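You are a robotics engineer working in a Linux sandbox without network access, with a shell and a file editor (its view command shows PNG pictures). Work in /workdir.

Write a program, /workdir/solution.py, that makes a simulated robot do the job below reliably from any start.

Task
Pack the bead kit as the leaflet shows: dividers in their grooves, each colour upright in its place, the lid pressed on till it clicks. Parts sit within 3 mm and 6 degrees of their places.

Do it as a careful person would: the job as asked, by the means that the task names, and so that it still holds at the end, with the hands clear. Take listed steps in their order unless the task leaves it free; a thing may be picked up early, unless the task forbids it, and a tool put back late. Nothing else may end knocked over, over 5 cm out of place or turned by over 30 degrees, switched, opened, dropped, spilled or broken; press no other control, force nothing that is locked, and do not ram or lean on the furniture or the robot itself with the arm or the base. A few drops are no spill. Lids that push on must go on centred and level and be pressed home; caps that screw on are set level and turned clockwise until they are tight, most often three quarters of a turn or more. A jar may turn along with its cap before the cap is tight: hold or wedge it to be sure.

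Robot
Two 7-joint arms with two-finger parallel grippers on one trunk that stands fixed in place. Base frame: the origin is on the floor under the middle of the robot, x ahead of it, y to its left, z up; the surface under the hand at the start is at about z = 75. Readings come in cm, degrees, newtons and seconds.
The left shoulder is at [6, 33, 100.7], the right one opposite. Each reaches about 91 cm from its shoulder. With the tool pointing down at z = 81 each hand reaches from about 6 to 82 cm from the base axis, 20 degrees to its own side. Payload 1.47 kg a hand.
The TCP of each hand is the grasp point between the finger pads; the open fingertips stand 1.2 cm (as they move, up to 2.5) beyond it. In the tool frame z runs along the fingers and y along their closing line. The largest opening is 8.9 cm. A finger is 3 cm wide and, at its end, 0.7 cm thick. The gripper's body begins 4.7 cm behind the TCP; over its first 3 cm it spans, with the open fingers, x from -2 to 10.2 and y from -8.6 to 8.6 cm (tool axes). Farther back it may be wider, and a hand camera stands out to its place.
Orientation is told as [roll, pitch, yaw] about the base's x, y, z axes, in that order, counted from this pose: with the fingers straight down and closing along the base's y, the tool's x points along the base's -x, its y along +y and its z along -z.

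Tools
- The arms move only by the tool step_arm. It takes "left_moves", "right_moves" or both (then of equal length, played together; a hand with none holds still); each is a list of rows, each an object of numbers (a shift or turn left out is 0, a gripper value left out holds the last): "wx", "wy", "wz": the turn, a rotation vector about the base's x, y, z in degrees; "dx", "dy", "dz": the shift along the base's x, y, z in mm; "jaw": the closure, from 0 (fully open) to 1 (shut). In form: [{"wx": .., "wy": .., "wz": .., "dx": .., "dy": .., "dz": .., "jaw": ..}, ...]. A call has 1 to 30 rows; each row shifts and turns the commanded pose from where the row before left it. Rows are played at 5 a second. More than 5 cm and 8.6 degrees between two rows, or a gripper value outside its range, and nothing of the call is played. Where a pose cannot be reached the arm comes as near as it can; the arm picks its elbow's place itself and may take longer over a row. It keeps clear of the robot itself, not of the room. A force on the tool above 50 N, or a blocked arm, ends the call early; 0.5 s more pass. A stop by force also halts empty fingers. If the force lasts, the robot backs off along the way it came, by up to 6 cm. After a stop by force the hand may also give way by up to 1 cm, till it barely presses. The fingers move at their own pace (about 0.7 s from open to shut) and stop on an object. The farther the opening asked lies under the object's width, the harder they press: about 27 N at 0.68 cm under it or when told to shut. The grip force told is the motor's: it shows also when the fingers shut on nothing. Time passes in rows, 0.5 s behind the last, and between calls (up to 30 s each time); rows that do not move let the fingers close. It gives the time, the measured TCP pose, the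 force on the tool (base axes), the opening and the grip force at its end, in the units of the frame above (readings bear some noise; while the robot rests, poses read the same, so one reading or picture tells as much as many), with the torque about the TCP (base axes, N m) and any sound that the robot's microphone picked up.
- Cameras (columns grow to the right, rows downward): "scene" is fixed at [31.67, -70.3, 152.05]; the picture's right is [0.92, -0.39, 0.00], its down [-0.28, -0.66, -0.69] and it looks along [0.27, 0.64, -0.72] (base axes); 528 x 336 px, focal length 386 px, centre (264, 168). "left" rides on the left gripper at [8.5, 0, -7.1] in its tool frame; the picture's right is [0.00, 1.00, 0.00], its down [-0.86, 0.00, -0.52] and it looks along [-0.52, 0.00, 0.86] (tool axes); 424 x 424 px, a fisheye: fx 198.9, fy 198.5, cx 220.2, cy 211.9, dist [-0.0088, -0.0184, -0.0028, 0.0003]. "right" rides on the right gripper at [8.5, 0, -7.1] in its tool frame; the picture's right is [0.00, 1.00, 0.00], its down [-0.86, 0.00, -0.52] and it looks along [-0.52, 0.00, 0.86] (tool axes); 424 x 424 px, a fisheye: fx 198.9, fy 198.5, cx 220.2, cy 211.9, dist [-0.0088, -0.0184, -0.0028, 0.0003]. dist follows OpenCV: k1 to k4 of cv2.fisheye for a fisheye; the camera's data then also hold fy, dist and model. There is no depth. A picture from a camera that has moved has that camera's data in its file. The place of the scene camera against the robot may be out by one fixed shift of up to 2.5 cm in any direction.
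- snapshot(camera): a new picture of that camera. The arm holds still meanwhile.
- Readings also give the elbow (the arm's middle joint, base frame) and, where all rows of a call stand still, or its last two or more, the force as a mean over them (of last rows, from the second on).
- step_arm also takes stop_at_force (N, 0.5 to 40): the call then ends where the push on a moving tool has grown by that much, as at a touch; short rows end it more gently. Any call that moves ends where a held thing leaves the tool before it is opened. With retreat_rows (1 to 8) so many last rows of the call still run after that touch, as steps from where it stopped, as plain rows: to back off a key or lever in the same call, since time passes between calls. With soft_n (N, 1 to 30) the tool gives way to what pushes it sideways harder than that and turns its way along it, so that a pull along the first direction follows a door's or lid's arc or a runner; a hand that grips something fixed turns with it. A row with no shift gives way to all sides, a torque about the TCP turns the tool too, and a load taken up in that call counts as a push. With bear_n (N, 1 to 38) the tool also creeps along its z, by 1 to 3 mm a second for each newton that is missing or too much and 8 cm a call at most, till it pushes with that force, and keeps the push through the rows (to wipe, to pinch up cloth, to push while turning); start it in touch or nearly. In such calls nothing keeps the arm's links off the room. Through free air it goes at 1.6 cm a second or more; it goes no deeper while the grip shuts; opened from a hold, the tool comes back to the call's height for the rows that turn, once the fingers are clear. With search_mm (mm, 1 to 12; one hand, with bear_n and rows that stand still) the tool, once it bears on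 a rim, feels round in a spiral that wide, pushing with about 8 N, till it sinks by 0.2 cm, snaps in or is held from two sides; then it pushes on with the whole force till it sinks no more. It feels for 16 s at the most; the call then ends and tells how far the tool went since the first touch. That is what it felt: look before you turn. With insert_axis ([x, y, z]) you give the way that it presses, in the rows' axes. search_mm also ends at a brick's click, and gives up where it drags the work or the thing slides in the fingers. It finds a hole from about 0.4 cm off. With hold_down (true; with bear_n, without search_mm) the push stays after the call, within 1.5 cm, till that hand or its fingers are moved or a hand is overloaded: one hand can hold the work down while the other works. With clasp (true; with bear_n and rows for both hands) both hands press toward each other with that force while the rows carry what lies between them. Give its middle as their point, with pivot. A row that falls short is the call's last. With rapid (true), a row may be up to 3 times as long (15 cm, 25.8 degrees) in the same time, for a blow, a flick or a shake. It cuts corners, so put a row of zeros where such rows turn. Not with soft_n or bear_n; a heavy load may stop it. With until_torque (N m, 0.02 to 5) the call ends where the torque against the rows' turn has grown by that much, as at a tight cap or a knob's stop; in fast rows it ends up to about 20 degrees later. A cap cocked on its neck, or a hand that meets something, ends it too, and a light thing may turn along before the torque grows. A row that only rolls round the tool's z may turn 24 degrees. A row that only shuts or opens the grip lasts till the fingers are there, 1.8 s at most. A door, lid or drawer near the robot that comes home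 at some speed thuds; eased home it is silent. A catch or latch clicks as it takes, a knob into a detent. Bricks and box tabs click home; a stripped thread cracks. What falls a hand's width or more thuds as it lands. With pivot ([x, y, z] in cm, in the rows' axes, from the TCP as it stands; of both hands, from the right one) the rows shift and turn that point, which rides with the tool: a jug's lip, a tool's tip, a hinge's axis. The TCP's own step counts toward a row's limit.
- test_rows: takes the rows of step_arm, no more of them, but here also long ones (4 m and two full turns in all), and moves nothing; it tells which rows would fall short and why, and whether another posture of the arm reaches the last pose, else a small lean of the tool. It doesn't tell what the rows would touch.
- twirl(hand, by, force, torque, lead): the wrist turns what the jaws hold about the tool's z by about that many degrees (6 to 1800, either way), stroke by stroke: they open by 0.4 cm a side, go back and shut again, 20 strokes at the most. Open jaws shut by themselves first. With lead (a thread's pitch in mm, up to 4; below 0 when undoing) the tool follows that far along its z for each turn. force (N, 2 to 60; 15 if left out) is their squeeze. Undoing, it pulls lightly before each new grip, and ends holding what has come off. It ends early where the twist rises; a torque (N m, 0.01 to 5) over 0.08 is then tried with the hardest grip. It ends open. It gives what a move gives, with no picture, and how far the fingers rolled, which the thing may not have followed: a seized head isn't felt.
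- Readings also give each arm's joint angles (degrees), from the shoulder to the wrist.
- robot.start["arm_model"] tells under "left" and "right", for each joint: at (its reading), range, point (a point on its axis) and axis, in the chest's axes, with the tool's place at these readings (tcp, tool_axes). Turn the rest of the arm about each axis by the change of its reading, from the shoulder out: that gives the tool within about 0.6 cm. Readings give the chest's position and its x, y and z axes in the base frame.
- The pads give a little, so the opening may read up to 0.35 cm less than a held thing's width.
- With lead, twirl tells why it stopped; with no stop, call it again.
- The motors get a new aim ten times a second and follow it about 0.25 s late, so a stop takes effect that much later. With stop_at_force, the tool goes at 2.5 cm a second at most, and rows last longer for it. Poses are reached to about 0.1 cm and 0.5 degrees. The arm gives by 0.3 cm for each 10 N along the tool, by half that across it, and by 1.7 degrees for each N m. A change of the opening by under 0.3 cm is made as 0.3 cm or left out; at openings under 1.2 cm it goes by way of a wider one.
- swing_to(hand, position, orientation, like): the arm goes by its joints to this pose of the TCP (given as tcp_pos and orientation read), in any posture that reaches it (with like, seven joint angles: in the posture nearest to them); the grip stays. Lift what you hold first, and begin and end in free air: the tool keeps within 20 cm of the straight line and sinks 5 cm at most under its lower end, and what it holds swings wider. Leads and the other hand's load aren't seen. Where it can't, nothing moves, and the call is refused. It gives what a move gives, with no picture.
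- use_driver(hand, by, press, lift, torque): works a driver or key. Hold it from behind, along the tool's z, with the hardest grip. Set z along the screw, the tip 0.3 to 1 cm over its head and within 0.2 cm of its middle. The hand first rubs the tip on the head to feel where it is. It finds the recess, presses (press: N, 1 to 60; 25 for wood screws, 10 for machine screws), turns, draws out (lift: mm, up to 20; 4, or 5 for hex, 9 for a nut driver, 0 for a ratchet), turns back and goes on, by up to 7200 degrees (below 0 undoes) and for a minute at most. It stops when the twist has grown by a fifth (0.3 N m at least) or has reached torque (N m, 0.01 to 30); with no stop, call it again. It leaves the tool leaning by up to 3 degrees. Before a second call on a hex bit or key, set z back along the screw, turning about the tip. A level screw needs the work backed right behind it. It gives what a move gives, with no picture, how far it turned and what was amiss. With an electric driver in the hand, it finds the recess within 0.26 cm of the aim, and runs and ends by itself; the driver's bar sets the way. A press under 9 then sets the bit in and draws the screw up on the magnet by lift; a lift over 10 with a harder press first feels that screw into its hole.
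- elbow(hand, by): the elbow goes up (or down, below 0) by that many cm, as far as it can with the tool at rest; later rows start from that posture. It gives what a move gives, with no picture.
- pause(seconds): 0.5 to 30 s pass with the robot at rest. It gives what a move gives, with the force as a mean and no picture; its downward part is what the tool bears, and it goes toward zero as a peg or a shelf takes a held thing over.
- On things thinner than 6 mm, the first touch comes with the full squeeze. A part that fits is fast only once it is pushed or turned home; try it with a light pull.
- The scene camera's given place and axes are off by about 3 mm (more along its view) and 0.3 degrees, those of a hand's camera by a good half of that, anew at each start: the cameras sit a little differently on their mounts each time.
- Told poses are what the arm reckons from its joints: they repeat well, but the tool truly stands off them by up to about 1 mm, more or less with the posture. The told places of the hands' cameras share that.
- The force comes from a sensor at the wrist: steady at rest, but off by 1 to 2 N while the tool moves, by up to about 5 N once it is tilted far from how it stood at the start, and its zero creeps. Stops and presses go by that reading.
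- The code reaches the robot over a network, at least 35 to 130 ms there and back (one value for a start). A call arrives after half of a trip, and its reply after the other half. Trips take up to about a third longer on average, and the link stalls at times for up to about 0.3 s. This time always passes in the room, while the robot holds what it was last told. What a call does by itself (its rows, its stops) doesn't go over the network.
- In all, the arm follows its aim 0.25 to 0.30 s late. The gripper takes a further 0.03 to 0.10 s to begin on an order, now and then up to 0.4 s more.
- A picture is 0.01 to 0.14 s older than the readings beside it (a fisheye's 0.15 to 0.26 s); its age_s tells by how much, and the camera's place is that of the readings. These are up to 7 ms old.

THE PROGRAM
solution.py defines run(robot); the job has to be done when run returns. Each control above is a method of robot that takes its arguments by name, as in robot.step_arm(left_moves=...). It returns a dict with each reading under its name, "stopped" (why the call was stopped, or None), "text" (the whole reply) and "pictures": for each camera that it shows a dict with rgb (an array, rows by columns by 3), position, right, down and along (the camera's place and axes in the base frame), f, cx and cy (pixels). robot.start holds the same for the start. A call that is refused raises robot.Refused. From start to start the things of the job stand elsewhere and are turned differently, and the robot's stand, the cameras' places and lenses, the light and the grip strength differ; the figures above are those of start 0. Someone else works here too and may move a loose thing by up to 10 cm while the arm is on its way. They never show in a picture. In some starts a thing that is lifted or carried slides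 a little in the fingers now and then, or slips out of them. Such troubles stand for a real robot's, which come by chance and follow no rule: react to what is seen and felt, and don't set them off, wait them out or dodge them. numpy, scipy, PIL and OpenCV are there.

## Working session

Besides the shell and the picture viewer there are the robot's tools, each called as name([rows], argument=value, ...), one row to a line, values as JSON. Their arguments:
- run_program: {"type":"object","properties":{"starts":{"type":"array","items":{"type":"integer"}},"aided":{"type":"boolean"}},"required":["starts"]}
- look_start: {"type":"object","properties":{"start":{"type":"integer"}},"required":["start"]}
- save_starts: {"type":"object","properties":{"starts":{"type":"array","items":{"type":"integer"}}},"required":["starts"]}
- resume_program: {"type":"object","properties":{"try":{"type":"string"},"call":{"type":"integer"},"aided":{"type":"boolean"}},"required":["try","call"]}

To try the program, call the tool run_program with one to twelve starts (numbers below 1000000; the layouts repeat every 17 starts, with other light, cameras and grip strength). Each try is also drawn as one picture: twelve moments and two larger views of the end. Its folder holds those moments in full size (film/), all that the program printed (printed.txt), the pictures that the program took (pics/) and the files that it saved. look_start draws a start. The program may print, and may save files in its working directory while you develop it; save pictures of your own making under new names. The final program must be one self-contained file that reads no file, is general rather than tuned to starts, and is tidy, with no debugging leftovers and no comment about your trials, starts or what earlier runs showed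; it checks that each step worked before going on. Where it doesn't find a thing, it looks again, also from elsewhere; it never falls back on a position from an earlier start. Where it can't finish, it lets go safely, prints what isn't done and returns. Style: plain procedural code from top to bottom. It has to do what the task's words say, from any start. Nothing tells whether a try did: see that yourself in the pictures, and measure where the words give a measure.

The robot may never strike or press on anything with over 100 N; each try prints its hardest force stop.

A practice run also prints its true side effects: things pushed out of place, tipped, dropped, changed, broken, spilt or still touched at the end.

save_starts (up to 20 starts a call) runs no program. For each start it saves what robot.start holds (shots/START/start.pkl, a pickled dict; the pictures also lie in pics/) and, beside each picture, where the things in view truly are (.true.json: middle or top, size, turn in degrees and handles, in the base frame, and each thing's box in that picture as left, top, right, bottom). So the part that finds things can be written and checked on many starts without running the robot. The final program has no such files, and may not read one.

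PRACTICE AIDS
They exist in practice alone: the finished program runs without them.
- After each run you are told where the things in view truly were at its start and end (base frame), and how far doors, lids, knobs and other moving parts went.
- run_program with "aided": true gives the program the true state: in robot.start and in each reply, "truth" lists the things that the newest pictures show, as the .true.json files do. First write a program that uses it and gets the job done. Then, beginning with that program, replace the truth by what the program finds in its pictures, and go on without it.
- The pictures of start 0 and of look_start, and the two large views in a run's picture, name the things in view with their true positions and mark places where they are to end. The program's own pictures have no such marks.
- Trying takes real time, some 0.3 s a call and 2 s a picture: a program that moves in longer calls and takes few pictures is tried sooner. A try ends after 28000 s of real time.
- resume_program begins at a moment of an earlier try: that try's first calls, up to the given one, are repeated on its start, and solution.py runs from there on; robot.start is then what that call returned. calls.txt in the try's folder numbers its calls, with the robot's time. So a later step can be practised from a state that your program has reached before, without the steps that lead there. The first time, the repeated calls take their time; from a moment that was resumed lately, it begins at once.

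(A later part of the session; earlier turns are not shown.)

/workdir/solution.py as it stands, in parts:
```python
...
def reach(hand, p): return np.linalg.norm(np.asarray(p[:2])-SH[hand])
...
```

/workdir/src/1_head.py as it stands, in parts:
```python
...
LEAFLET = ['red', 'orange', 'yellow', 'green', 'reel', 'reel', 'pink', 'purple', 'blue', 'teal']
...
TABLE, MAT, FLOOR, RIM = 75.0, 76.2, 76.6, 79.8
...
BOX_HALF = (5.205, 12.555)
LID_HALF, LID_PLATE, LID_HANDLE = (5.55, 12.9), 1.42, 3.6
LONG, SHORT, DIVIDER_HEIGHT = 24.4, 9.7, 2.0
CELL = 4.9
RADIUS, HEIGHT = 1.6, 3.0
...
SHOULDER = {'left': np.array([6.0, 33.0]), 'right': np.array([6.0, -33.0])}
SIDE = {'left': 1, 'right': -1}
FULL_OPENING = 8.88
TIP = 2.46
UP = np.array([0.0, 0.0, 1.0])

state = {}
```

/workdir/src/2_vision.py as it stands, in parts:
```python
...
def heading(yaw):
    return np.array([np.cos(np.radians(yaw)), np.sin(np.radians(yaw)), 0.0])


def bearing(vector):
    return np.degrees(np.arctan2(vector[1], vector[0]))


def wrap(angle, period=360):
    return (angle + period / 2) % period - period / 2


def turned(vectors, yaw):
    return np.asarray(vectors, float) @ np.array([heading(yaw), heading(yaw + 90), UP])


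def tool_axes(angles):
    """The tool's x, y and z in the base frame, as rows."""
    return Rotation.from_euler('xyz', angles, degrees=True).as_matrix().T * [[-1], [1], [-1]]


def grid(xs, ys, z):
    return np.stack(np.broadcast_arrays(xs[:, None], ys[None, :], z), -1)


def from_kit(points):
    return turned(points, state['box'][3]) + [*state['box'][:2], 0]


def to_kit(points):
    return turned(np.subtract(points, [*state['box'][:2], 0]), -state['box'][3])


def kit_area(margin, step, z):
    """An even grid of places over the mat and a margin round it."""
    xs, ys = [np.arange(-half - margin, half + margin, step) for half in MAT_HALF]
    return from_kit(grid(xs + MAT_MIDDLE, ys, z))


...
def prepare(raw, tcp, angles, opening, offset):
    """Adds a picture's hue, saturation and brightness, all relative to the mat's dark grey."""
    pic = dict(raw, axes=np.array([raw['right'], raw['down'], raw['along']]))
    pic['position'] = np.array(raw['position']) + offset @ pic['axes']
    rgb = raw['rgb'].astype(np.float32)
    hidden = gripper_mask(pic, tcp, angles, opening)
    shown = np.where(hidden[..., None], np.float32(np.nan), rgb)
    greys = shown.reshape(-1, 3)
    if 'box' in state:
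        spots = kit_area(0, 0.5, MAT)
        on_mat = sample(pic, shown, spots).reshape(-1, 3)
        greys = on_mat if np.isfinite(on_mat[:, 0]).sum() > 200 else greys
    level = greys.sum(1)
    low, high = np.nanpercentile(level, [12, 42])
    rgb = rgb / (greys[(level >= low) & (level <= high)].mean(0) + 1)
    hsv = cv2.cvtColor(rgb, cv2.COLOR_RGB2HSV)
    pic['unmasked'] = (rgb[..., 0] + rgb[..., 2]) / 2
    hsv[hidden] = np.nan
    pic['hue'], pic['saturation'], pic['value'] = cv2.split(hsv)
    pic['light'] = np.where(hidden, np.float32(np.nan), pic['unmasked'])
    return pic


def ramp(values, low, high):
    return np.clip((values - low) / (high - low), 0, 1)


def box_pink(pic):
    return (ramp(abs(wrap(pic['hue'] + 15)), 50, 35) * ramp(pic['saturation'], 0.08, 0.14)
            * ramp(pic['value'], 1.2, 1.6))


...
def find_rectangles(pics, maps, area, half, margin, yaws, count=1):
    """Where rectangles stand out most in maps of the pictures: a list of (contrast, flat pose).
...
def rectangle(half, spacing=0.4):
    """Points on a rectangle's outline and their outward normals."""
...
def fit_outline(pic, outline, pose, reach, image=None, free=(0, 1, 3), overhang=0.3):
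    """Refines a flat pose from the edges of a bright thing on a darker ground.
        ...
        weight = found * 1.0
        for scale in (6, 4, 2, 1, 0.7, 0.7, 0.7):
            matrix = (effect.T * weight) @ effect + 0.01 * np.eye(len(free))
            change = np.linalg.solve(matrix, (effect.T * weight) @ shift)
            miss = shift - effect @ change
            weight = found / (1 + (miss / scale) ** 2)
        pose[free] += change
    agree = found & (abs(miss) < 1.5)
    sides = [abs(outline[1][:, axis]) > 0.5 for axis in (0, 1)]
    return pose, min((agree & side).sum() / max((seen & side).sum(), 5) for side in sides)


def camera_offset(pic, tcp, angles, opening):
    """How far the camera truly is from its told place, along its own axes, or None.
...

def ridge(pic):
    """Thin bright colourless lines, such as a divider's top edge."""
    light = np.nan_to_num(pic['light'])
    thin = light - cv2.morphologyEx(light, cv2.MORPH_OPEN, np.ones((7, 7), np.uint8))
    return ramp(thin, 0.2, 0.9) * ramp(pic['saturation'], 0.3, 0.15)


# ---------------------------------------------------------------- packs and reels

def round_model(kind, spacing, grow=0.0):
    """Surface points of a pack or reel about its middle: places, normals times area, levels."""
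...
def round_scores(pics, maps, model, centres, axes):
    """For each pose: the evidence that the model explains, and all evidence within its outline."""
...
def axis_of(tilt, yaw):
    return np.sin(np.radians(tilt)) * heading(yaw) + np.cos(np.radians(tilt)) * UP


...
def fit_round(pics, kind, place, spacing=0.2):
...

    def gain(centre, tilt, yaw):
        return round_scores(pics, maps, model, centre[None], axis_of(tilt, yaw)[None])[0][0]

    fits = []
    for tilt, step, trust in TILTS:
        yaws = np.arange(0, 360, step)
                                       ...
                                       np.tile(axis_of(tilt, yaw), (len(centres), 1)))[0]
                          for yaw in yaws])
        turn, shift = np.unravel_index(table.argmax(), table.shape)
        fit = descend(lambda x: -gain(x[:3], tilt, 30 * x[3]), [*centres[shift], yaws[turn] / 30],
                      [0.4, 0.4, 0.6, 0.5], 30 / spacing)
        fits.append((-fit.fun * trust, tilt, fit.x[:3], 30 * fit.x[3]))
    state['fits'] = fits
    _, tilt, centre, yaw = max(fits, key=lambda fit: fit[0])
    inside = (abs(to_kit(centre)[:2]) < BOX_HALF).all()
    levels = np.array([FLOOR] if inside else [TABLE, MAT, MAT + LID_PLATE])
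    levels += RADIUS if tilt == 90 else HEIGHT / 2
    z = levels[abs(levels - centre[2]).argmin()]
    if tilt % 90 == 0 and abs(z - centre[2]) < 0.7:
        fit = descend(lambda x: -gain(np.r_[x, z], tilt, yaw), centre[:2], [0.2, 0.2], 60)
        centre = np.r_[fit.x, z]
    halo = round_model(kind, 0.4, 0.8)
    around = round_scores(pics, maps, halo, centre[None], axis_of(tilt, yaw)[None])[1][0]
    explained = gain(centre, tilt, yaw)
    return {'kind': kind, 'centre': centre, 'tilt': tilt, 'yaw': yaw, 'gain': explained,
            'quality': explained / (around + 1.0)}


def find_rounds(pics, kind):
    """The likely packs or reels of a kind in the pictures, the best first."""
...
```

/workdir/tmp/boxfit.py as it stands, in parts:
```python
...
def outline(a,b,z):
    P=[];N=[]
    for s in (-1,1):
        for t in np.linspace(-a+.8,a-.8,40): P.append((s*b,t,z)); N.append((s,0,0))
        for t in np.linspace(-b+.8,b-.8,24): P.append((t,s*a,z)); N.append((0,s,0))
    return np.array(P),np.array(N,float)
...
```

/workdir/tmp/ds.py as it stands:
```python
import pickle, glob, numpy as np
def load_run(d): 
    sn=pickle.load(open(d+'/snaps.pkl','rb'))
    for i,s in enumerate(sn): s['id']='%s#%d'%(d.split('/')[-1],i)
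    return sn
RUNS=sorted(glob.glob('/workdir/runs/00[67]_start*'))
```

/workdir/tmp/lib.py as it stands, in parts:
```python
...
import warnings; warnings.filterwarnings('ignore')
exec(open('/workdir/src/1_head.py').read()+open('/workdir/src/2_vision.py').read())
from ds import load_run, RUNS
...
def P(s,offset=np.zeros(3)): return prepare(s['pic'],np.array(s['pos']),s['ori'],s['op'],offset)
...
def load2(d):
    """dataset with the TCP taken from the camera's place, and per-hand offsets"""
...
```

```bash
cd /workdir; python - <<'E'
s=open('src/1_head.py').read()
s=s.replace('''TIP = 2.46
''','''TIP = 2.46
WRIST, REACH = 27.0, 68.5
TRAVEL = 86.0
''').replace("state = {}\n",'''state = {}


class Setback(Exception):
    """A step didn't work out; the hand lets go, looks again and has another try."""
''')
open('src/1_head.py','w').write(s)
s=open('src/2_vision.py').read()
s=s.replace('''    sides = [abs(outline[1][:, axis]) > 0.5 for axis in (0, 1)]
    return pose, min((agree & side).sum() / max((seen & side).sum(), 5) for side in sides)''','''    sides = [side for side in abs(outline[1][:, :2].T) > 0.5 if side.any()]
    return pose, min((agree & side).sum() / max((seen & side).sum(), 5) for side in sides)''')
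s=s.replace('''    pic['light'] = np.where(hidden, np.float32(np.nan), pic['unmasked'])
''','''    pic['light'] = np.where(hidden, np.float32(np.nan), pic['unmasked'])
    pic['white'] = pic['value'] * (1 - pic['saturation'])
''')
a=s.index("def ridge"); b=s.index("# ---------------------------------------------------------------- packs")
s=s[:a]+'''def thin_lines(pic):
    """Thin bright colourless lines, such as a divider's top edge."""
    white = np.nan_to_num(pic['white'])
    thin = white - cv2.morphologyEx(white, cv2.MORPH_OPEN, np.ones((6, 6), np.uint8))
    return ramp(thin, 0.1, 1.0) * ramp(pic['saturation'], 0.2, 0.12)


def find_dividers(pics, length):
    """The dividers of this length that stand outside the box, the nearest to the box first."""
    yaws = state['box'][3] + (0 if length == LONG else 90) + np.arange(-4, 5, 2)
    found = find_rectangles(pics, [thin_lines(pic) for pic in pics],
                            kit_area(4, 0.15, MAT + DIVIDER_HEIGHT), (0.16, length / 2), 0.8, yaws, 8)
    state['contrasts'] = found
    poses = [pose for contrast, pose in found if contrast > 0.25 and not in_box(pose[:3], 1.5)]
    return sorted(poses, key=lambda pose: np.linalg.norm(to_kit(pose[:3])[:2]))


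def find_lid(pics):
    """The lid's pose, found by its pink handle, or None."""
    found = find_rectangles(pics, [box_pink(pic) for pic in pics], kit_area(9, 0.25, MAT + LID_HANDLE),
                            (0.6, 3.3), 1.6, np.arange(-90, 90, 5), 6)
    state['contrasts'] = found
    for contrast, pose in found:
        if contrast > 0.35 and not in_box(pose[:3], 2):
            return pose + [0, 0, LID_PLATE - LID_HANDLE, 0]
    return None


'''+s[b:]
s=s.replace('''def kit_area(''','''def in_box(place, margin=0):
    return (abs(to_kit(place)[:2]) < np.add(BOX_HALF, margin)).all()


def kit_area(''')
s=s.replace('''    inside = (abs(to_kit(centre)[:2]) < BOX_HALF).all()
    levels = np.array([FLOOR] if inside else''','''    levels = np.array([FLOOR] if in_box(centre) else''')
s=s.replace('''    def gain(centre, tilt, yaw):
        return round_scores(pics, maps, model, centre[None], axis_of(tilt, yaw)[None])[0][0]
''','''    def gain(centre, tilt, yaw):
        astray = max(np.linalg.norm(centre - place) - 3, 0)
        explained = round_scores(pics, maps, model, centre[None], axis_of(tilt, yaw)[None])[0][0]
        return explained - 10 * astray
''')
s=s.replace("round_model(kind, 0.4, 0.8)","round_model(kind, 0.4, 1.0)").replace("(around + 1.0)","(around + 0.3)")
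open('src/2_vision.py','w').write(s)
E
cat > src/3_motion.py <<'E'


# ---------------------------------------------------------------- moving and looking

def call(control, **arguments):
    state['reading'] = getattr(state['robot'], control)(**arguments)
    return state['reading']['stopped']


def opening_of(hand):
    return state['reading'][hand + '_opening']


def pose_of(hand):
    """The measured [x, y, z, roll, pitch, yaw], with the yaw counted as the wrist is wound."""
    reading = state['reading']
    pose = np.r_[reading[hand + '_tcp_pos'], reading[hand + '_orientation']]
    wound = azimuth(hand, pose) + SIDE[hand] * (180 + reading[hand + '_joint angles'][6])
    near = state['aim'][hand][5] if hand in state['aim'] else wound
    pose[5] = near + wrap(pose[5] - near)
    return pose


def azimuth(hand, place):
    return bearing(place[:2] - SHOULDER[hand])


def wrist_yaw(hand, place, yaw, period=360):
    """The same yaw, give or take whole periods, within the wrist's range at this place."""
    beyond = (SIDE[hand] * (yaw - azimuth(hand, place)) + 20) % period - 20
    return azimuth(hand, place) + SIDE[hand] * beyond


def stretch(hand, place, yaw=0, pitch=0):
    """The level distance from the shoulder to the wrist."""
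    wrist = place[:2] + WRIST * np.sin(np.radians(pitch)) * heading(yaw)[:2]
    return np.linalg.norm(wrist - SHOULDER[hand])


def nearer_hand(place):
    return min(SIDE, key=lambda hand: stretch(hand, place))


def tool_pose(tips, yaw, pitch=0):
    """The pose that puts the middle of the fingertips at a place."""
    return np.r_[tips - TIP * tool_axes([0, pitch, yaw])[2], 0, pitch, yaw]


def play(hand, goal, step, opening=None, rest=1, **options):
    """Sends the rows from the hand's aim to the goal. Returns why the call stopped, or None."""
    start = state['aim'][hand]
    way = goal - start
    count = int(np.ceil(max(np.linalg.norm(way[:3]) / step, np.linalg.norm(way[3:]) / 8, 1)))
    if count + rest > 30:
        return (play(hand, start + way / 2, step, opening, 0, **options)
                or play(hand, goal, step, None, rest, **options))
    turns = Rotation.from_euler('xyz', np.linspace(start, goal, count + 1)[:, 3:], degrees=True)
    rows = [dict(zip(('dx', 'dy', 'dz', 'wx', 'wy', 'wz'), map(float, (*way[:3] * 10 / count, *turn))))
            for turn in (turns[1:] * turns[:-1].inv()).as_rotvec(degrees=True)]
    if opening is not None:
        rows[0]['jaw'] = float(np.clip(1 - opening / FULL_OPENING, 0, 1))
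    stopped = call('step_arm', **{hand + '_moves': rows + [{'dx': 0}] * rest}, **options)
    state['aim'][hand] = pose_of(hand) if stopped else np.array(goal)
    if stopped and 'left the tool' in stopped:
        raise Setback('it slipped out of the fingers')
    return stopped


def move(hand, goal, step=3.0, opening=None, rest=1):
    """Goes to a pose through free air and checks that the hand got there."""
    for _ in range(3):
        if play(hand, goal, step, opening, rest):
            raise Setback('the arm met something')
        state['aim'][hand] = goal = np.array(goal)
        miss = pose_of(hand) - goal
        if np.linalg.norm(miss[:3]) < 0.35 and np.linalg.norm(miss[3:]) < 1.2:
            return
        state['aim'][hand] = goal + miss
    raise Setback('the pose is out of reach')


def raised(pose, by):
    return pose + [0, 0, by, 0, 0, 0]


def rise(hand, z, step=1.5):
    aim = state['aim'][hand]
    if aim[2] < z - 0.05:
        move(hand, raised(aim, z - aim[2]), step, rest=0)


def travel(hand, goal, opening=None, step=3.0):
    """Goes up, across and down to a pose, once the other hand is out of the way."""
    if state['busy'] not in (None, hand):
        park(state['busy'])
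    state['busy'] = hand
    rise(hand, TRAVEL - 1)
    above = raised(goal, max(TRAVEL - 1 - goal[2], 0))
    move(hand, above, step, opening, 1 if above[2] > goal[2] else 2)
    if above[2] > goal[2]:
        move(hand, goal, 1.5, rest=2)


def park(hand):
    rise(hand, TRAVEL + 2)
    place = np.array([47, from_kit([0, SIDE[hand] * 36, 0])[1], 97])
    if state['aim'][hand][2] > place[2] + 1:
        move(hand, np.r_[place, state['aim'][hand][3:]], rest=0)
    move(hand, np.r_[place, 0, 0, SIDE[hand] * 60], rest=0)
    state['busy'] = None


def line_up(hand, goal):
    """Comes down to a pose in short stages that take out what the arm is off sideways."""
    for height in (0.8, 0.4, 0.0):
        error = pose_of(hand) - state['aim'][hand]
        state['aim'][hand] += error * [1, 1, 0, 1, 1, 1]
        if play(hand, raised(goal, height), 1.0, stop_at_force=4):
            return


def lower(hand, z, force=3, step=0.3):
    """Goes straight down to a height, or to a touch. Tells whether it touched."""
    aim = state['aim'][hand]
    return play(hand, raised(aim, z - aim[2]), step, stop_at_force=force) is not None


def set_opening(hand, opening):
    jaw = float(np.clip(1 - opening / FULL_OPENING, 0, 1))
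    call('step_arm', **{hand + '_moves': [{'jaw': jaw}, {'dx': 0}]})
    return opening_of(hand)


def grip(hand, centre, least, most):
    """Shuts the fingers on a thing and notes where its centre is in the tool's frame."""
    if not least < set_opening(hand, 0) < most:
        raise Setback('the fingers missed it')
    pose = pose_of(hand)
    state['held'] = tool_axes(pose[3:]) @ (centre - pose[:3]) * [1, 0, 1]
    state['width'] = opening_of(hand)


def carrying_pose(hand, centre, yaw, pitch):
    """The pose that brings the held thing's centre to a place."""
    if opening_of(hand) < state['width'] / 2:
        raise Setback('it is no longer in the fingers')
    return np.r_[centre - state['held'] @ tool_axes([0, pitch, yaw]), 0, pitch, yaw]


def release(hand, opening):
    state['held'] = None
    set_opening(hand, opening)


def let_go(hand):
    """After a setback: sets down whatever the hand still holds, and lifts the hand clear."""
    try:
        if state['held'] is not None and opening_of(hand) > state['width'] / 2:
            lower(hand, TABLE + TIP)
    except Setback:
        pass
    state['held'] = None
    if state['reading'][hand + '_grip_force'] > 5:
        set_opening(hand, opening_of(hand) + 0.8)
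    aim = state['aim'][hand]
    play(hand, raised(aim, max(TRAVEL - aim[2], 0)), 1.5)


def look(hand):
    raw = state['robot'].snapshot(camera=hand)['pictures'][hand]
    pose = pose_of(hand)
    return prepare(raw, pose[:3], pose[3:], opening_of(hand), state['offset'][hand])


def view_pose(hand, x, y, z, turn=35):
    """A pose for looking down from a place of the kit frame, drawn into the arm's easy reach."""
    place = from_kit([x, y, z])
    way = azimuth(hand, place)
    place[:2] = SHOULDER[hand] + np.clip(stretch(hand, place), 38, 63) * heading(way)[:2]
    return np.r_[place, 0, 0, way + SIDE[hand] * turn]
E
cat > src/4_job.py <<'E'


# ---------------------------------------------------------------- getting to know the scene

def locate_box(pics):
    """Takes the box's rough pose from pictures. Tells whether it was found."""
    area = grid(np.arange(25, 95, 0.5), np.arange(-50, 50, 0.5), RIM - 1)
    [(contrast, pose)] = find_rectangles(pics, [box_pink(pic) for pic in pics], area, BOX_HALF, 3,
                                         np.arange(-90, 90, 2.5))
    if contrast > 0.55:
        state['box'] = pose + [0, 0, 1, 0]
    return contrast > 0.55


def measure_box(pic, reach=8):
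    """Updates the box's pose, which has some play in its holder."""
    pose, quality = fit_outline(pic, rectangle(BOX_HALF), state['box'], reach)
    if quality < 0.6:
        raise Setback('the box is not where it was')
    state['box'] = pose


def calibrate(hand):
    for attempt in range(4):
        tips = from_kit([-3, 1.5 * attempt * SIDE[hand], RIM + 4])
        travel(hand, tool_pose(tips, state['box'][3]), opening=0)
        call('pause', seconds=0.5)
        pic, pose = look(hand), pose_of(hand)
        if attempt:
            locate_box([pic])
        state['box'] = fit_outline(pic, rectangle(BOX_HALF), state['box'], 16)[0]
        offset = camera_offset(pic, pose[:3], pose[3:], opening_of(hand))
        if offset is not None:
            state['offset'][hand] = offset
            return
    raise Setback('the %s camera has no clear view of the box' % hand)


def survey(hand, shift=0):
    """Pictures of the hand's half of the mat from several places."""
    pics = []
    for x, y, z in ((-4, 4, 93), (4, 20, 93), (-10, 20, 93), (-5, 35, 94)):
        travel(hand, view_pose(hand, x + shift, SIDE[hand] * (y - abs(shift)), z), opening=0)
        pics.append(look(hand))
    state['views'][hand] = pics


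def all_views():
    return [pic for pics in state['views'].values() for pic in pics]


def search(find):
    """What a finder finds in the survey pictures; if nothing, it surveys anew."""
    found = find(all_views()) if state['views'] else None
    for shift in (0, 5, -5):
        if found is not None:
            break
        for hand in sorted(SIDE, key=lambda hand: hand != state['busy']):
            survey(hand, shift)
        found = find(all_views())
    if found is None:
        raise Setback('it is nowhere to be seen')
    return found


def get_ready():
    start = state['reading']
    for hand in SIDE:
        state['aim'][hand] = pose_of(hand)
    pics = [prepare(start['pictures'][hand], pose_of(hand)[:3], pose_of(hand)[3:], opening_of(hand),
                    np.zeros(3)) for hand in SIDE]
    for x, y in ((48, 18), (58, 24), (45, 30)):
        if locate_box(pics):
            break
        for hand in SIDE:
            move(hand, np.r_[x, SIDE[hand] * y, 102, state['aim'][hand][3:]])
        pics = [look(hand) for hand in SIDE]
    if 'box' not in state and not locate_box(pics):
        raise Setback('the box is nowhere to be seen')
    for hand in SIDE:
        park(hand)
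    for hand in SIDE:
        calibrate(hand)
        survey(hand)
    pics = all_views()
    state['lid'] = find_lid(pics)
    state['racks'] = [(pose, length) for length in (LONG, SHORT) for pose in find_dividers(pics, length)]


# ---------------------------------------------------------------- dividers

def plan_divider(centre, line, groove, groove_line):
    """The hand, yaws, pitch and grip offset with which both rack and groove are in reach."""
    plans = []
    for hand in SIDE:
        yaw = wrist_yaw(hand, centre, line, 180)
        final = yaw + wrap(groove_line - yaw, 180)
        for pitch in (0, 10, -10, 15, -15, 20, -20, 25, -25):
            shift = 2.3 * np.sign(pitch)
            far = max(stretch(hand, place + shift * heading(way), way, pitch)
                      for place, way in ((centre, yaw), (groove, final)))
            plans.append((20 * max(far - REACH, 0) + abs(pitch) + far / 100, hand, yaw, pitch, shift))
    return min(plans)[1:]


def feel_in(hand, goal, clear, allowed):
    """Lowers a held part to a pose; where it is held up, tries a little to each side.

    The part is clear of everything at that far above the pose, and in when it stops within the
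    allowed height of it.
    """
    move(hand, raised(goal, clear + 1.2), 1.5, rest=0)
    for x, y in SEARCH:
        line_up(hand, raised(goal, clear) + np.r_[turned([x, y, 0], goal[5]), 0, 0, 0])
        lower(hand, goal[2] - 0.3)
        if pose_of(hand)[2] < goal[2] + allowed:
            return
        rise(hand, goal[2] + clear + 1.2)
    lower(hand, goal[2] - 0.3)


def divider_is_home(hand, groove, length):
    """Looks at a groove from the side, where a divider that stands too high seems shifted."""
    across = (0, 9 if groove[1] * SIDE[hand] < 0 else 8) if length == SHORT else (0, 0)
    pose = view_pose(hand, -2, groove[1] + SIDE[hand] * across[1], TRAVEL + 1)
    travel(hand, np.r_[pose[:5], state['box'][3]], opening=FULL_OPENING if length == LONG else 3)
    pic = look(hand)
    measure_box(pic)
    home = np.r_[from_kit([*groove, FLOOR + DIVIDER_HEIGHT]), state['box'][3] + 90 * (length == SHORT)]
    points, normals = rectangle((0.1, length / 2 - 0.8))
    sides = normals[:, 1] == 0
    pose, quality = fit_outline(pic, (points[sides], normals[sides]), home, 4, pic['white'], overhang=99)
    miss = abs((pose - home)[:3] @ heading(home[3])) + abs(np.radians(pose[3] - home[3])) * length / 2
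    return quality > 0.6 and miss < 0.35


def put_divider(groove, length):
    line = 90 * (length == LONG)
    pose = search(lambda pics: next((pose for pose in find_dividers(pics, length) if all(
        np.linalg.norm(pose[:2] - taken[:2]) > 1.5 for taken in state['taken'])), None))
    hand, yaw, pitch, shift = plan_divider(pose[:3], pose[3] + 90, from_kit([*groove, 0]),
                                           state['box'][3] + line)
    depth = 1.15 - 1.5 * abs(np.sin(np.radians(pitch)))
    for _ in range(3):
        travel(hand, tool_pose(pose[:3] + shift * heading(yaw) + 2.5 * UP, yaw, pitch), opening=1.8)
        pic, rough = look(hand), pose
        pose, quality = fit_outline(pic, rectangle((0.1, length / 2)), pose, 10, pic['white'])
        if quality < 0.6:
            raise Setback('the divider is not where it was')
        yaw += wrap(pose[3] + 90 - yaw, 180)
        if np.linalg.norm(pose[:2] - rough[:2]) < 0.5:
            break
    goal = tool_pose(pose[:3] + shift * heading(yaw) - depth * UP, yaw, pitch)
    line_up(hand, raised(goal, 1.5))
    lower(hand, goal[2], 4, 0.6)
    grip(hand, pose[:3], 0.1, 0.5)

    yaw += wrap(state['box'][3] + line - yaw, 180)
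    top = FLOOR + DIVIDER_HEIGHT
    hover = carrying_pose(hand, from_kit([*groove, RIM + DIVIDER_HEIGHT + 1.7]), yaw, pitch)
    rise(hand, hover[2], 1.0)
    move(hand, hover, 2.0, rest=2)
    measure_box(look(hand))
    yaw += wrap(state['box'][3] + line - yaw, 180)
    feel_in(hand, carrying_pose(hand, from_kit([*groove, top]), yaw, pitch), RIM - FLOOR + 0.4, 1.5)
    release(hand, 1.5)
    if not divider_is_home(hand, groove, length):
        raise Setback('the divider is not down in its grooves')
    state['taken'].append(pose)


# ---------------------------------------------------------------- packs and reels

def cell_of(index):
    return from_kit([CELL * (0.5 - index // 5), CELL * (2 - index % 5), FLOOR + HEIGHT / 2])


def note_rounds(pics):
    """Notes the packs and reels that are still to be packed, leaving out false finds."""
    packed = [cell_of(index) for index in range(state['packed'])]
    state['loose'] = []
    for kind in dict.fromkeys(LEAFLET[state['packed']:]):
        for thing in find_rounds(pics, kind):
            known = packed + state['false'] + [other['centre'] for other in state['loose']]
            wanted = sum(other['kind'] == kind for other in state['loose']) < (4 if kind == 'reel' else 1)
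            if (wanted and thing['quality'] > (0.25 if kind == 'reel' else 0.4)
                    and all(np.linalg.norm(thing['centre'][:2] - place[:2]) > 2.4 for place in known)):
                state['loose'].append(thing)


def choose_round(index, pics=None):
    """The loose thing for a cell; of two reels, the one on the cell's side."""
    if pics is not None:
        note_rounds(pics)
    side = np.sign(to_kit(cell_of(index))[1])
    things = [thing for thing in state['loose'] if thing['kind'] == LEAFLET[index]]
    return max(things, default=None,
               key=lambda thing: thing['quality'] + 0.2 * side * np.sign(to_kit(thing['centre'])[1]))


def clearance(places, thing, low=False):
    """How far each place is from the box, the lid's handle and the other loose things.

    With low, also from the lid's plate and the racks.
    """
    blocks = [(state['box'], BOX_HALF)]
    if state['lid'] is not None:
        blocks.append((state['lid'], LID_HALF if low else (0.6, 3.3)))
    if low:
        blocks += [(pose, (0.7, length / 2)) for pose, length in state['racks']]
    gaps = [np.linalg.norm(np.maximum(abs(turned(places - pose[:3], -pose[3])[..., :2]) - half, 0), axis=-1)
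            for pose, half in blocks]
    gaps += [np.linalg.norm((places - other['centre'])[..., :2], axis=-1) - RADIUS
             for other in state['loose'] if other is not thing]
    return np.min(gaps, 0)


def free_spot(hand, thing, hands):
    """A clear place on the hand's half of the mat that these hands all reach."""
    spots = grid(np.arange(-16, 8.0), SIDE[hand] * np.arange(16, 29.0), MAT).reshape(-1, 3)
    places = from_kit(spots)
    strain = [sum(max(abs(stretch(one, place) - 51) - 15, 0) for one in hands) for place in places]
    score = np.minimum(clearance(places, thing, True), 5.5) - strain - 0.03 * abs(spots[:, 1])
    return places[score.argmax()]


def plan_grasp(hand, thing):
    """The pose in which to grip a pack or reel."""
    centre, tilt = thing['centre'], thing['tilt']
    inward = -90 * SIDE[hand] + state['box'][3]
    if tilt >= 90 and thing.get('laid'):
        yaw = wrist_yaw(hand, centre, thing['yaw'] + 180 if tilt == 90 else inward + 180)
        tips = centre + 0.4 * axis_of(tilt, thing['yaw']) + 0.5 * tool_axes([0, -25, yaw])[2]
        return tool_pose(tips, yaw, -25)
    if tilt % 180:
        yaws = wrist_yaw(hand, centre, thing['yaw'], 180) + SIDE[hand] * np.array([0, 180])
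        tips = centre - (0.8 if tilt > 45 else 0.0) * UP
    else:
        yaws = azimuth(hand, centre) + SIDE[hand] * np.arange(20, 200, 10)
        if in_box(centre):
            yaws = state['box'][3] + SIDE[hand] * np.array([0, 90])
        tips = centre + (HEIGHT / 2 - 0.9) * UP
    fingers = grid(np.array([-1.5, 0, 1.5]), np.array([-3.3, -2.6, 2.6, 3.3]), 0)
    plans = []
    for yaw in yaws:
        room = min(clearance(centre + turned(fingers, yaw), thing).min(), 1.2)
        camera = to_kit(centre - 10 * heading(yaw))[0]
        wound = SIDE[hand] * (yaw - azimuth(hand, centre))
        for pitch in (0, -10, 10, -20, 20):
            cost = (abs(pitch) / 30 - room + abs(wound - 35) / 300 + max(10 - wound, 0) / 10
                    + max(camera - 14, 0) / 3 + max(stretch(hand, centre, yaw, pitch) - REACH, 0))
            plans.append((cost, yaw, pitch))
    _, yaw, pitch = min(plans)
    return tool_pose(tips, yaw, pitch)


def pick_round(hand, thing):
    """Looks at a thing from the side and from just above, updates its pose, and grips it."""
    for _ in range(4):
        goal = plan_grasp(hand, thing)
        above = goal.copy()
        above[:3] -= 4.2 * tool_axes(goal[3:])[2]
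        easy = from_kit([-6, SIDE[hand] * 14, 0])
        aside = min((thing['centre'] + side * 12 * heading(goal[5] + 90) for side in (1, -1)),
                    key=lambda place: np.linalg.norm((place - easy)[:2]))
        aside = view_pose(hand, *to_kit(aside)[:2], TRAVEL)
        travel(hand, np.r_[aside[:5], goal[5]], opening=4.6)
        pics = [look(hand)]
        travel(hand, above)
        pics.append(look(hand))
        seen = fit_round(pics, thing['kind'], thing['centre'])
        latest = fit_round(pics[1:], thing['kind'], seen['centre'], 0.4)
        if min(seen['quality'], latest['quality']) < (0.35 if thing['kind'] == 'reel' else 0.5):
            state['loose'].remove(thing)
            raise Setback('it is not where it was')
        thing.update(seen)
        better = plan_grasp(hand, thing)
        if np.linalg.norm((better - goal)[:3]) < 1.2 and np.linalg.norm((better - goal)[3:]) < 25:
            break
    else:
        raise Setback('it does not keep still')
    near = better.copy()
    near[:3] -= 2.6 * tool_axes(better[3:])[2]
    move(hand, near, 1.0, rest=0)
    state['aim'][hand][:2] = pose_of(hand)[:2]
    play(hand, better, 0.6, stop_at_force=5)
    if pose_of(hand)[2] > better[2] + 0.55:
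        raise Setback('the fingers are held up')
    grip(hand, thing['centre'], 2.6, 3.6)
    rise(hand, TRAVEL - 1)


def set_aside(hand, thing, hands):
    """Sets the held thing down on a free place: upright if it can, else ready to be stood up."""
    _, _, _, _, pitch, yaw = state['aim'][hand]
    lean = thing['tilt'] * (1 if heading(thing['yaw']) @ heading(yaw) > 0 else -1)
    place, outward = free_spot(hand, thing, hands), state['box'][3] + 90 * SIDE[hand]
    if thing.get('laid') and thing['tilt'] >= 90:
        place, yaw, pitch, tilt = thing['centre'], outward, 52, thing['tilt'] - 90
        way = outward + 180
    elif thing['tilt'] >= 58:
        yaw = wrist_yaw(hand, place, outward + 180 * (lean > 0))
        tilt, way = max(thing['tilt'], 90), outward + 180
    else:
        yaw = outward if lean else azimuth(hand, place) + 35 * SIDE[hand]
        pitch, tilt, way = np.clip(pitch - lean, -25, 50), 0, 0
    centre = np.r_[place[:2], MAT + RADIUS]
    goal = carrying_pose(hand, centre, yaw, pitch)
    move(hand, raised(goal, max(TRAVEL - 1 - goal[2], 5)), 2.0, rest=0)
    move(hand, raised(goal, 1.8), 1.5, rest=0)
    lower(hand, goal[2] - 1.2)
    thing.update(centre=centre, tilt=tilt, yaw=way, laid=True)
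    release(hand, 4.8)
    back = state['aim'][hand].copy()
    back[:3] += 2 * UP - 2 * tool_axes(back[3:])[2]
    move(hand, back, 1.0, rest=0)


def misplacement(hand, index):
    """How far the thing in a cell stands from its middle, or None if it isn't upright in it."""
    pic = look(hand)
    measure_box(pic)
    seen = fit_round([pic], LEAFLET[index], cell_of(index))
    if seen['tilt'] or seen['quality'] < 0.35:
        return None
    return seen['centre'] - cell_of(index)


def put_in_cell(hand, thing, index):
    pitch = state['aim'][hand][4]
    hover = carrying_pose(hand, cell_of(index), state['box'][3], pitch)
    move(hand, raised(hover, TRAVEL - 0.5 - hover[2]), 2.5, rest=2)
    measure_box(look(hand))
    goal = carrying_pose(hand, cell_of(index), state['box'][3], pitch)
    move(hand, raised(goal, 2.4), 1.5, rest=0)
    line_up(hand, raised(goal, 1.0))
    lower(hand, goal[2] - 0.3)
    thing['centre'] = cell_of(index)
    release(hand, state['width'] + 0.38)
    for _ in range(4):
        rise(hand, TRAVEL, 1.0)
        call('pause', seconds=0.5)
        miss = misplacement(hand, index)
        if miss is None:
            raise Setback('it does not stand in its cell')
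        if np.linalg.norm(miss) < 0.18:
            return
        top = cell_of(index) + miss + HEIGHT / 2 * UP
        move(hand, tool_pose(top + 1.2 * UP, state['box'][3]), 1.5, opening=0)
        lower(hand, top[2] + TIP - 0.4, 2, 0.2)
        play(hand, state['aim'][hand] - np.r_[miss[:2], 0.03, 0, 0, 0], 0.1)
    raise Setback('it is off the middle of its cell')


def put_round(index):
    if state['stale']:
        state['views'].clear()
    thing = choose_round(index)
    if thing is None or state['stale']:
        thing = search(lambda pics: choose_round(index, pics))
    for _ in range(6):
        cell = cell_of(index)
        able = [hand for hand in SIDE if max(stretch(hand, cell), stretch(hand, thing['centre'])) < REACH + 0.5]
        hand = nearer_hand(thing['centre'])
        if thing['tilt'] == 0 and able and hand not in able:
            hand = able[0]
        pick_round(hand, thing)
        if thing['tilt'] == 0 and hand in able and abs(state['aim'][hand][4]) < 1:
            put_in_cell(hand, thing, index)
            state['loose'].remove(thing)
            state['packed'] += 1
            return
        set_aside(hand, thing, {hand, nearer_hand(cell)})
    raise Setback('it will not stand up')


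# ---------------------------------------------------------------- lid

def put_lid():
    pose = search(find_lid)
    hand = nearer_hand(state['box'])
    handle = (LID_HANDLE - LID_PLATE) * UP
    for height in (8, 2):
        yaw = wrist_yaw(hand, pose, pose[3] + 90, 180)
        travel(hand, tool_pose(pose[:3] + handle + height * UP, yaw), opening=4)
        pose, quality = fit_outline(look(hand), rectangle(LID_HALF), pose, 10)
        if quality < 0.5:
            raise Setback('the lid is not where it was')
    yaw = wrist_yaw(hand, pose, pose[3] + 90, 180)
    goal = tool_pose(pose[:3] + handle - 1.6 * UP, yaw)
    line_up(hand, raised(goal, 1.8))
    lower(hand, goal[2], 4, 0.6)
    grip(hand, pose[:3], 0.9, 1.5)

    yaw = wrist_yaw(hand, state['box'], state['box'][3] + 90, 180)
    goal = carrying_pose(hand, from_kit([0, 0, RIM + 0.3]), yaw, 0)
    rise(hand, goal[2] + 3, 1.0)
    move(hand, raised(goal, 3), 1.5)
    feel_in(hand, carrying_pose(hand, from_kit([0, 0, RIM + 0.3]), yaw, 0), 1.6, 0.6)
    release(hand, 3)
    press_lid(hand)


def press_lid(hand):
    top = RIM + 0.3 + LID_HANDLE - LID_PLATE + TIP
    rise(hand, top + 1.2)
    set_opening(hand, 0)
    if not lower(hand, top - 0.6, 4) or pose_of(hand)[2] > top + 0.35:
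        raise Setback('the lid does not sit level on the box')
    for force in (12, 20, 26, 32, 38, 38):
        play(hand, state['aim'][hand], 1.0, rest=8, bear_n=force)
        if 'snap' in state['reading']['text']:
            rise(hand, TRAVEL + 4)
            return
    raise Setback('the lid does not click')


# ---------------------------------------------------------------- the job

def attempt(what, step, *arguments):
    """Does a step, with fresh looks after each setback. Tells whether it got done."""
    state['stale'] = False
    for _ in range(6):
        try:
            step(*arguments)
            return True
        except Setback as setback:
            print('%s: %s.' % (what, setback))
            state['stale'] = True
            state['views'].clear()
            if state['busy']:
                let_go(state['busy'])
    return False


def run(robot):
    state.clear()
    state.update(robot=robot, reading=robot.start, aim={}, views={}, busy=None, held=None, taken=[],
                 offset={hand: np.zeros(3) for hand in SIDE}, packed=0, loose=[], false=[])
    steps = [('looking round', get_ready), ('long divider', put_divider, (0, 0), LONG)]
    steps += [('short divider %d' % (n + 1), put_divider, (0, CELL * (1.5 - n)), SHORT) for n in range(4)]
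    steps += [('cell %d (%s)' % (n + 1, kind), put_round, n) for n, kind in enumerate(LEAFLET)]
    steps += [('lid', put_lid)]
    for done, step in enumerate(steps):
        if not attempt(*step):
            print('Not done:', ', '.join(step[0] for step in steps[done:]))
            break
    else:
        print('The kit is packed and its lid has clicked.')
    if state['busy']:
        park(state['busy'])
E
python - <<'E'
s=open('/workdir/src/1_head.py').read()
s=s.replace("TRAVEL = 86.0\n","""TRAVEL = 86.0
# Shifts along and across a held part, to be tried in turn where it is held up.
SEARCH = [(0, 0), (0.13, 0), (-0.13, 0), (0, 0.15), (0, -0.15), (0.26, 0), (-0.26, 0),
          (0.15, 0.2), (-0.15, -0.2), (0.15, -0.2), (-0.15, 0.2)]
""")
open('/workdir/src/1_head.py','w').write(s)
E
cat > src/devtail.py <<'E'


# ================================================================ development only
import pickle, traceback, warnings, time
np.set_printoptions(suppress=True, linewidth=220, precision=2)
_SN = []; _LOG = open('log.txt', 'w'); _T = {'truth': [], 'known': [], 'elbow': -99, 'tag': ''}
def _log(*a): print(*a, file=_LOG, flush=True)
def _fmt(v):
    if isinstance(v, dict):
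        return '{%s}' % ' '.join('%s=%s' % (k, _fmt(x)) for k, x in v.items()) if 'rgb' not in v else 'pic%s' % v.get('n', '')
    if isinstance(v, np.ndarray): return str(np.round(v, 2)) if v.size < 8 else 'arr'
    if isinstance(v, (list, tuple)): return '(%s)' % ', '.join(_fmt(x) for x in v)
    if isinstance(v, float): return '%.2f' % v
    return getattr(v, '__name__', str(v))
class _Proxy:
    def __init__(self, robot): self.r = robot; self.start = robot.start; self.Refused = robot.Refused
    def snapshot(self, camera):
        r = self.r.snapshot(camera=camera); rd = state['reading']
        r['pictures'][camera]['n'] = len(_SN)
        _SN.append(dict(pic=r['pictures'][camera], cam=camera, tag=_T['tag'], truth=r.get('truth', []), pos=rd.get(camera + '_tcp_pos'), ori=rd.get(camera + '_orientation'),
                        op=rd.get(camera + '_opening'), off=state['offset'].get(camera), box=np.array(state.get('box', [0] * 4)), lid=state.get('lid')))
        _log('  snap', len(_SN) - 1, camera)
        for t in r.get('truth', []):
            if 'centre' not in t or not any(k in t['name'] for k in ('pack', 'reel', 'divider', 'lid')): continue
            if all(k['name'] != t['name'] or np.linalg.norm(np.subtract(k['centre'], t['centre'])) > 0.15 or abs(k['tilt'] - t['tilt']) > 2 for k in _T['known']):
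                _T['known'].append(t); _log('     TRUTH', t['name'], t['centre'], t['yaw'], t['tilt'])
        return r
    def __getattr__(self, name):
        def f(**kw):
            r = getattr(self.r, name)(**kw)
            h = 'left' if 'left_moves' in kw else 'right' if 'right_moves' in kw else state['busy'] or 'left'
            if 'left_elbow' in r: _T['elbow'] = max(_T['elbow'], r['left_elbow'][1] - state.get('box', [0, 0])[1])
            extra = [l for l in r['text'].split('\n') if not l.startswith(('left', 'right', 'chest', 'time', 'stopped', 'stops so'))]
            st = r['stopped'] or ''
            _log('   %.0f' % r['time_s'], h[0], r[h + '_tcp_pos'], r[h + '_orientation'], 'F', r[h + '_wrist_force'], 'op', r[h + '_opening'], 'ey', r[h + '_elbow'][1], 'j7', r[h + '_joint angles'][6],
                 'TOUCH' if 'as much as was asked' in st else st[:120], extra or '')
            return r
        return f
def _wrap(name, tag=False, extra=None):
    g = globals()[name]
    def f(*a, **k):
        if tag: _T['tag'] = name; _log('>>', name, _fmt(a))
        try: r = g(*a, **k)
        except Setback as e: _log('!! SETBACK in', name, e); raise
        if not tag: _log('  =', name, _fmt(a[:3]) if extra != 'noargs' else '', '->', _fmt(r), extra() if callable(extra) else '')
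        return r
    f.__name__ = name; globals()[name] = f
for _n in _TAGS if '_TAGS' in globals() else ('calibrate', 'survey', 'put_divider', 'divider_is_home', 'put_round', 'pick_round', 'set_aside', 'put_in_cell', 'put_lid', 'press_lid', 'let_go', 'feel_in'): _wrap(_n, True)
for _n in ('camera_offset', 'misplacement', 'plan_divider', 'free_spot'): _wrap(_n)
_wrap('fit_outline', extra='noargs')
for _n in ('find_dividers', 'find_lid'): _wrap(_n, extra=lambda: _fmt([c for c, p in state['contrasts']]))
_fr = fit_round
def fit_round(pics, kind, place, spacing=0.2):
    r = _fr(pics, kind, place, spacing)
    if len(pics) < 3: _log('  = fit_round', len(pics), _fmt(r), _fmt(np.array([f[0] for f in state['fits']])))
    return r
_wrap('note_rounds', extra=lambda: '\n      ' + '\n      '.join(_fmt(t) for t in state['loose']))
_run = run
def run(robot):
    _T['known'] += [t for t in robot.start.get('truth', []) if 'centre' in t and 'tilt' in t]
    for t in _T['known']: _log('     TRUTH', t['name'], t['centre'], t['yaw'], t['tilt'])
    try: _run(_Proxy(robot))
    except BaseException: _log(traceback.format_exc()); raise
    finally:
        print('elbow %.1f time %.0f pics %d' % (_T['elbow'], state['reading']['time_s'], len(_SN)))
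        pickle.dump(_SN, open('snaps.pkl', 'wb'))
E
cat > tmp/build.sh <<'E'
#!/bin/bash
cd /workdir
cat src/[1-9]_*.py > solution.py
[ "$1" = final ] || cat src/devtail.py >> solution.py
python -m py_compile solution.py && wc -l solution.py
E
chmod +x tmp/build.sh; tmp/build.sh; df -h /workdir | tail -1; du -sh runs
cat > tmp/t13.py <<'E'
from lib import *
np.set_printoptions(suppress=True,linewidth=200,precision=1)
for d in RUNS:
    sn,off=load2(d)
    pics=[P(s,off[s['cam']] if off[s['cam']] is not None else np.zeros(3)) for s in sn if s['tag'] in('survey','box') and s['cam']!='scene']
    pics=pics[:3]+pics[6:9]
    for L in (LONG,SHORT):
        r=find_dividers(pics,L); print(d[-8:],L,[(round(c,2),to_kit(p[:3])[:2].round(1).tolist()) for c,p in state['contrasts'][:3 if L==LONG else 6]])
    r=find_lid(pics); print('   lid',[(round(c,2),to_kit(p[:3])[:2].round(1).tolist(),int(p[3])) for c,p in state['contrasts'][:4]])
E
cd tmp; python t13.py
```

```text
1107 solution.py
/dev/vda        252G  2.1G   80G   3% /
717M	runs
6_start1 24.4 [(0.71, [9.4, 0.0]), (0.43, [-22.4, -27.7]), (0.33, [9.4, -13.0])]
6_start1 9.7 [(0.83, [3.0, 18.3]), (0.77, [3.0, 22.4]), (0.76, [3.0, 30.3]), (0.74, [3.1, 26.3]), (0.35, [-2.6, 26.3]), (0.35, [8.7, 18.2])]
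   lid [(0.88, [19.5, 25.0], -15), (0.72, [15.5, -44.2], 85), (0.71, [19.2, 5.5], -20), (0.64, [1.5, -11.8], -90)]
7_start0 24.4 [(0.51, [9.7, 0.0]), (0.26, [9.9, -13.0]), (0.24, [-22.5, -23.8])]
7_start0 9.7 [(0.67, [3.0, 30.3]), (0.54, [3.1, 18.3]), (0.49, [3.1, 26.4]), (0.46, [3.3, 22.4]), (0.33, [8.7, 30.2]), (0.27, [-2.7, 30.2])]
   lid [(0.93, [-13.0, 0.2], 0), (0.79, [19.0, 15.8], -10), (0.75, [13.5, -44.0], 85), (0.63, [19.2, 6.2], -15)]
_start11 24.4 [(0.66, [9.6, 0.0]), (0.31, [9.6, -13.0]), (0.31, [9.3, 13.1])]
_start11 9.7 [(0.84, [3.1, 22.4]), (0.81, [3.1, 26.4]), (0.79, [3.0, 30.5]), (0.66, [3.1, 18.5]), (0.39, [-2.7, 30.3]), (0.37, [-2.6, 22.5])]
   lid [(0.92, [-16.2, 0.0], 0), (0.74, [13.5, -44.0], -90), (0.72, [18.0, 3.8], -5), (0.59, [18.2, -5.2], -15)]
_start14 24.4 [(0.77, [9.6, 0.0]), (0.45, [-22.2, -27.6]), (0.36, [9.6, 13.1])]
_start14 9.7 [(0.84, [3.1, 18.3]), (0.79, [3.0, 30.3]), (0.72, [3.1, 22.4]), (0.6, [3.1, 26.4]), (0.35, [8.8, 18.5]), (0.35, [8.7, 30.5])]
   lid [(0.94, [-13.0, 0.0], 0), (0.84, [19.5, 10.5], -10), (0.72, [15.5, -44.2], 85), (0.62, [19.2, 1.5], -15)]
_start15 24.4 [(0.74, [9.4, 0.0]), (0.34, [9.4, 13.1]), (0.31, [9.4, -13.0])]
_start15 9.7 [(0.77, [3.0, 18.5]), (0.73, [3.0, 22.4]), (0.69, [3.0, 30.5]), (0.54, [3.0, 26.4]), (0.33, [-2.7, 18.3]), (0.33, [-2.7, 22.5])]
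   lid [(0.94, [-13.2, 0.0], 0), (0.77, [14.2, -44.2], 85), (0.64, [19.8, -9.5], 10), (0.59, [3.7, -44.2], 75)]
7_start4 24.4 [(0.71, [9.6, -0.1]), (0.52, [-21.8, -27.9]), (0.33, [-21.8, -14.8])]
7_start4 9.7 [(0.82, [3.0, 22.4]), (0.77, [3.0, 30.5]), (0.75, [3.0, 18.5]), (0.75, [3.0, 26.4]), (0.36, [-2.7, 22.5]), (0.34, [-2.7, 30.3])]
   lid [(0.95, [-13.0, 0.0], 0), (0.79, [18.8, 13.2], -10), (0.75, [15.2, -44.2], 85), (0.59, [18.5, 3.8], -15)]
7_start5 24.4 [(0.47, [9.3, 0.0]), (0.22, [9.6, -13.0]), (0.21, [-22.5, -22.0])]
7_start5 9.7 [(0.83, [3.0, 18.5]), (0.83, [3.1, 26.4]), (0.82, [3.0, 22.4]), (0.8, [3.1, 30.3]), (0.37, [-2.6, 30.3]), (0.36, [8.7, 22.5])]
   lid [(0.92, [-13.0, 0.2], 0), (0.8, [19.8, 18.0], -15), (0.78, [14.5, -44.2], 85), (0.66, [19.8, -10.0], 15)]
7_start8 24.4 [(0.6, [9.4, 0.0]), (0.29, [9.6, -13.0]), (0.27, [9.4, 13.1])]
7_start8 9.7 [(0.83, [3.0, 30.5]), (0.81, [3.0, 26.4]), (0.79, [3.0, 22.4]), (0.72, [3.0, 18.5]), (0.36, [8.7, 30.3]), (0.35, [8.7, 22.5])]
   lid [(0.86, [19.5, 3.0], -10), (0.81, [-13.0, 0.2], -5), (0.75, [13.5, -44.0], 85), (0.64, [19.2, -6.5], -15)]
```

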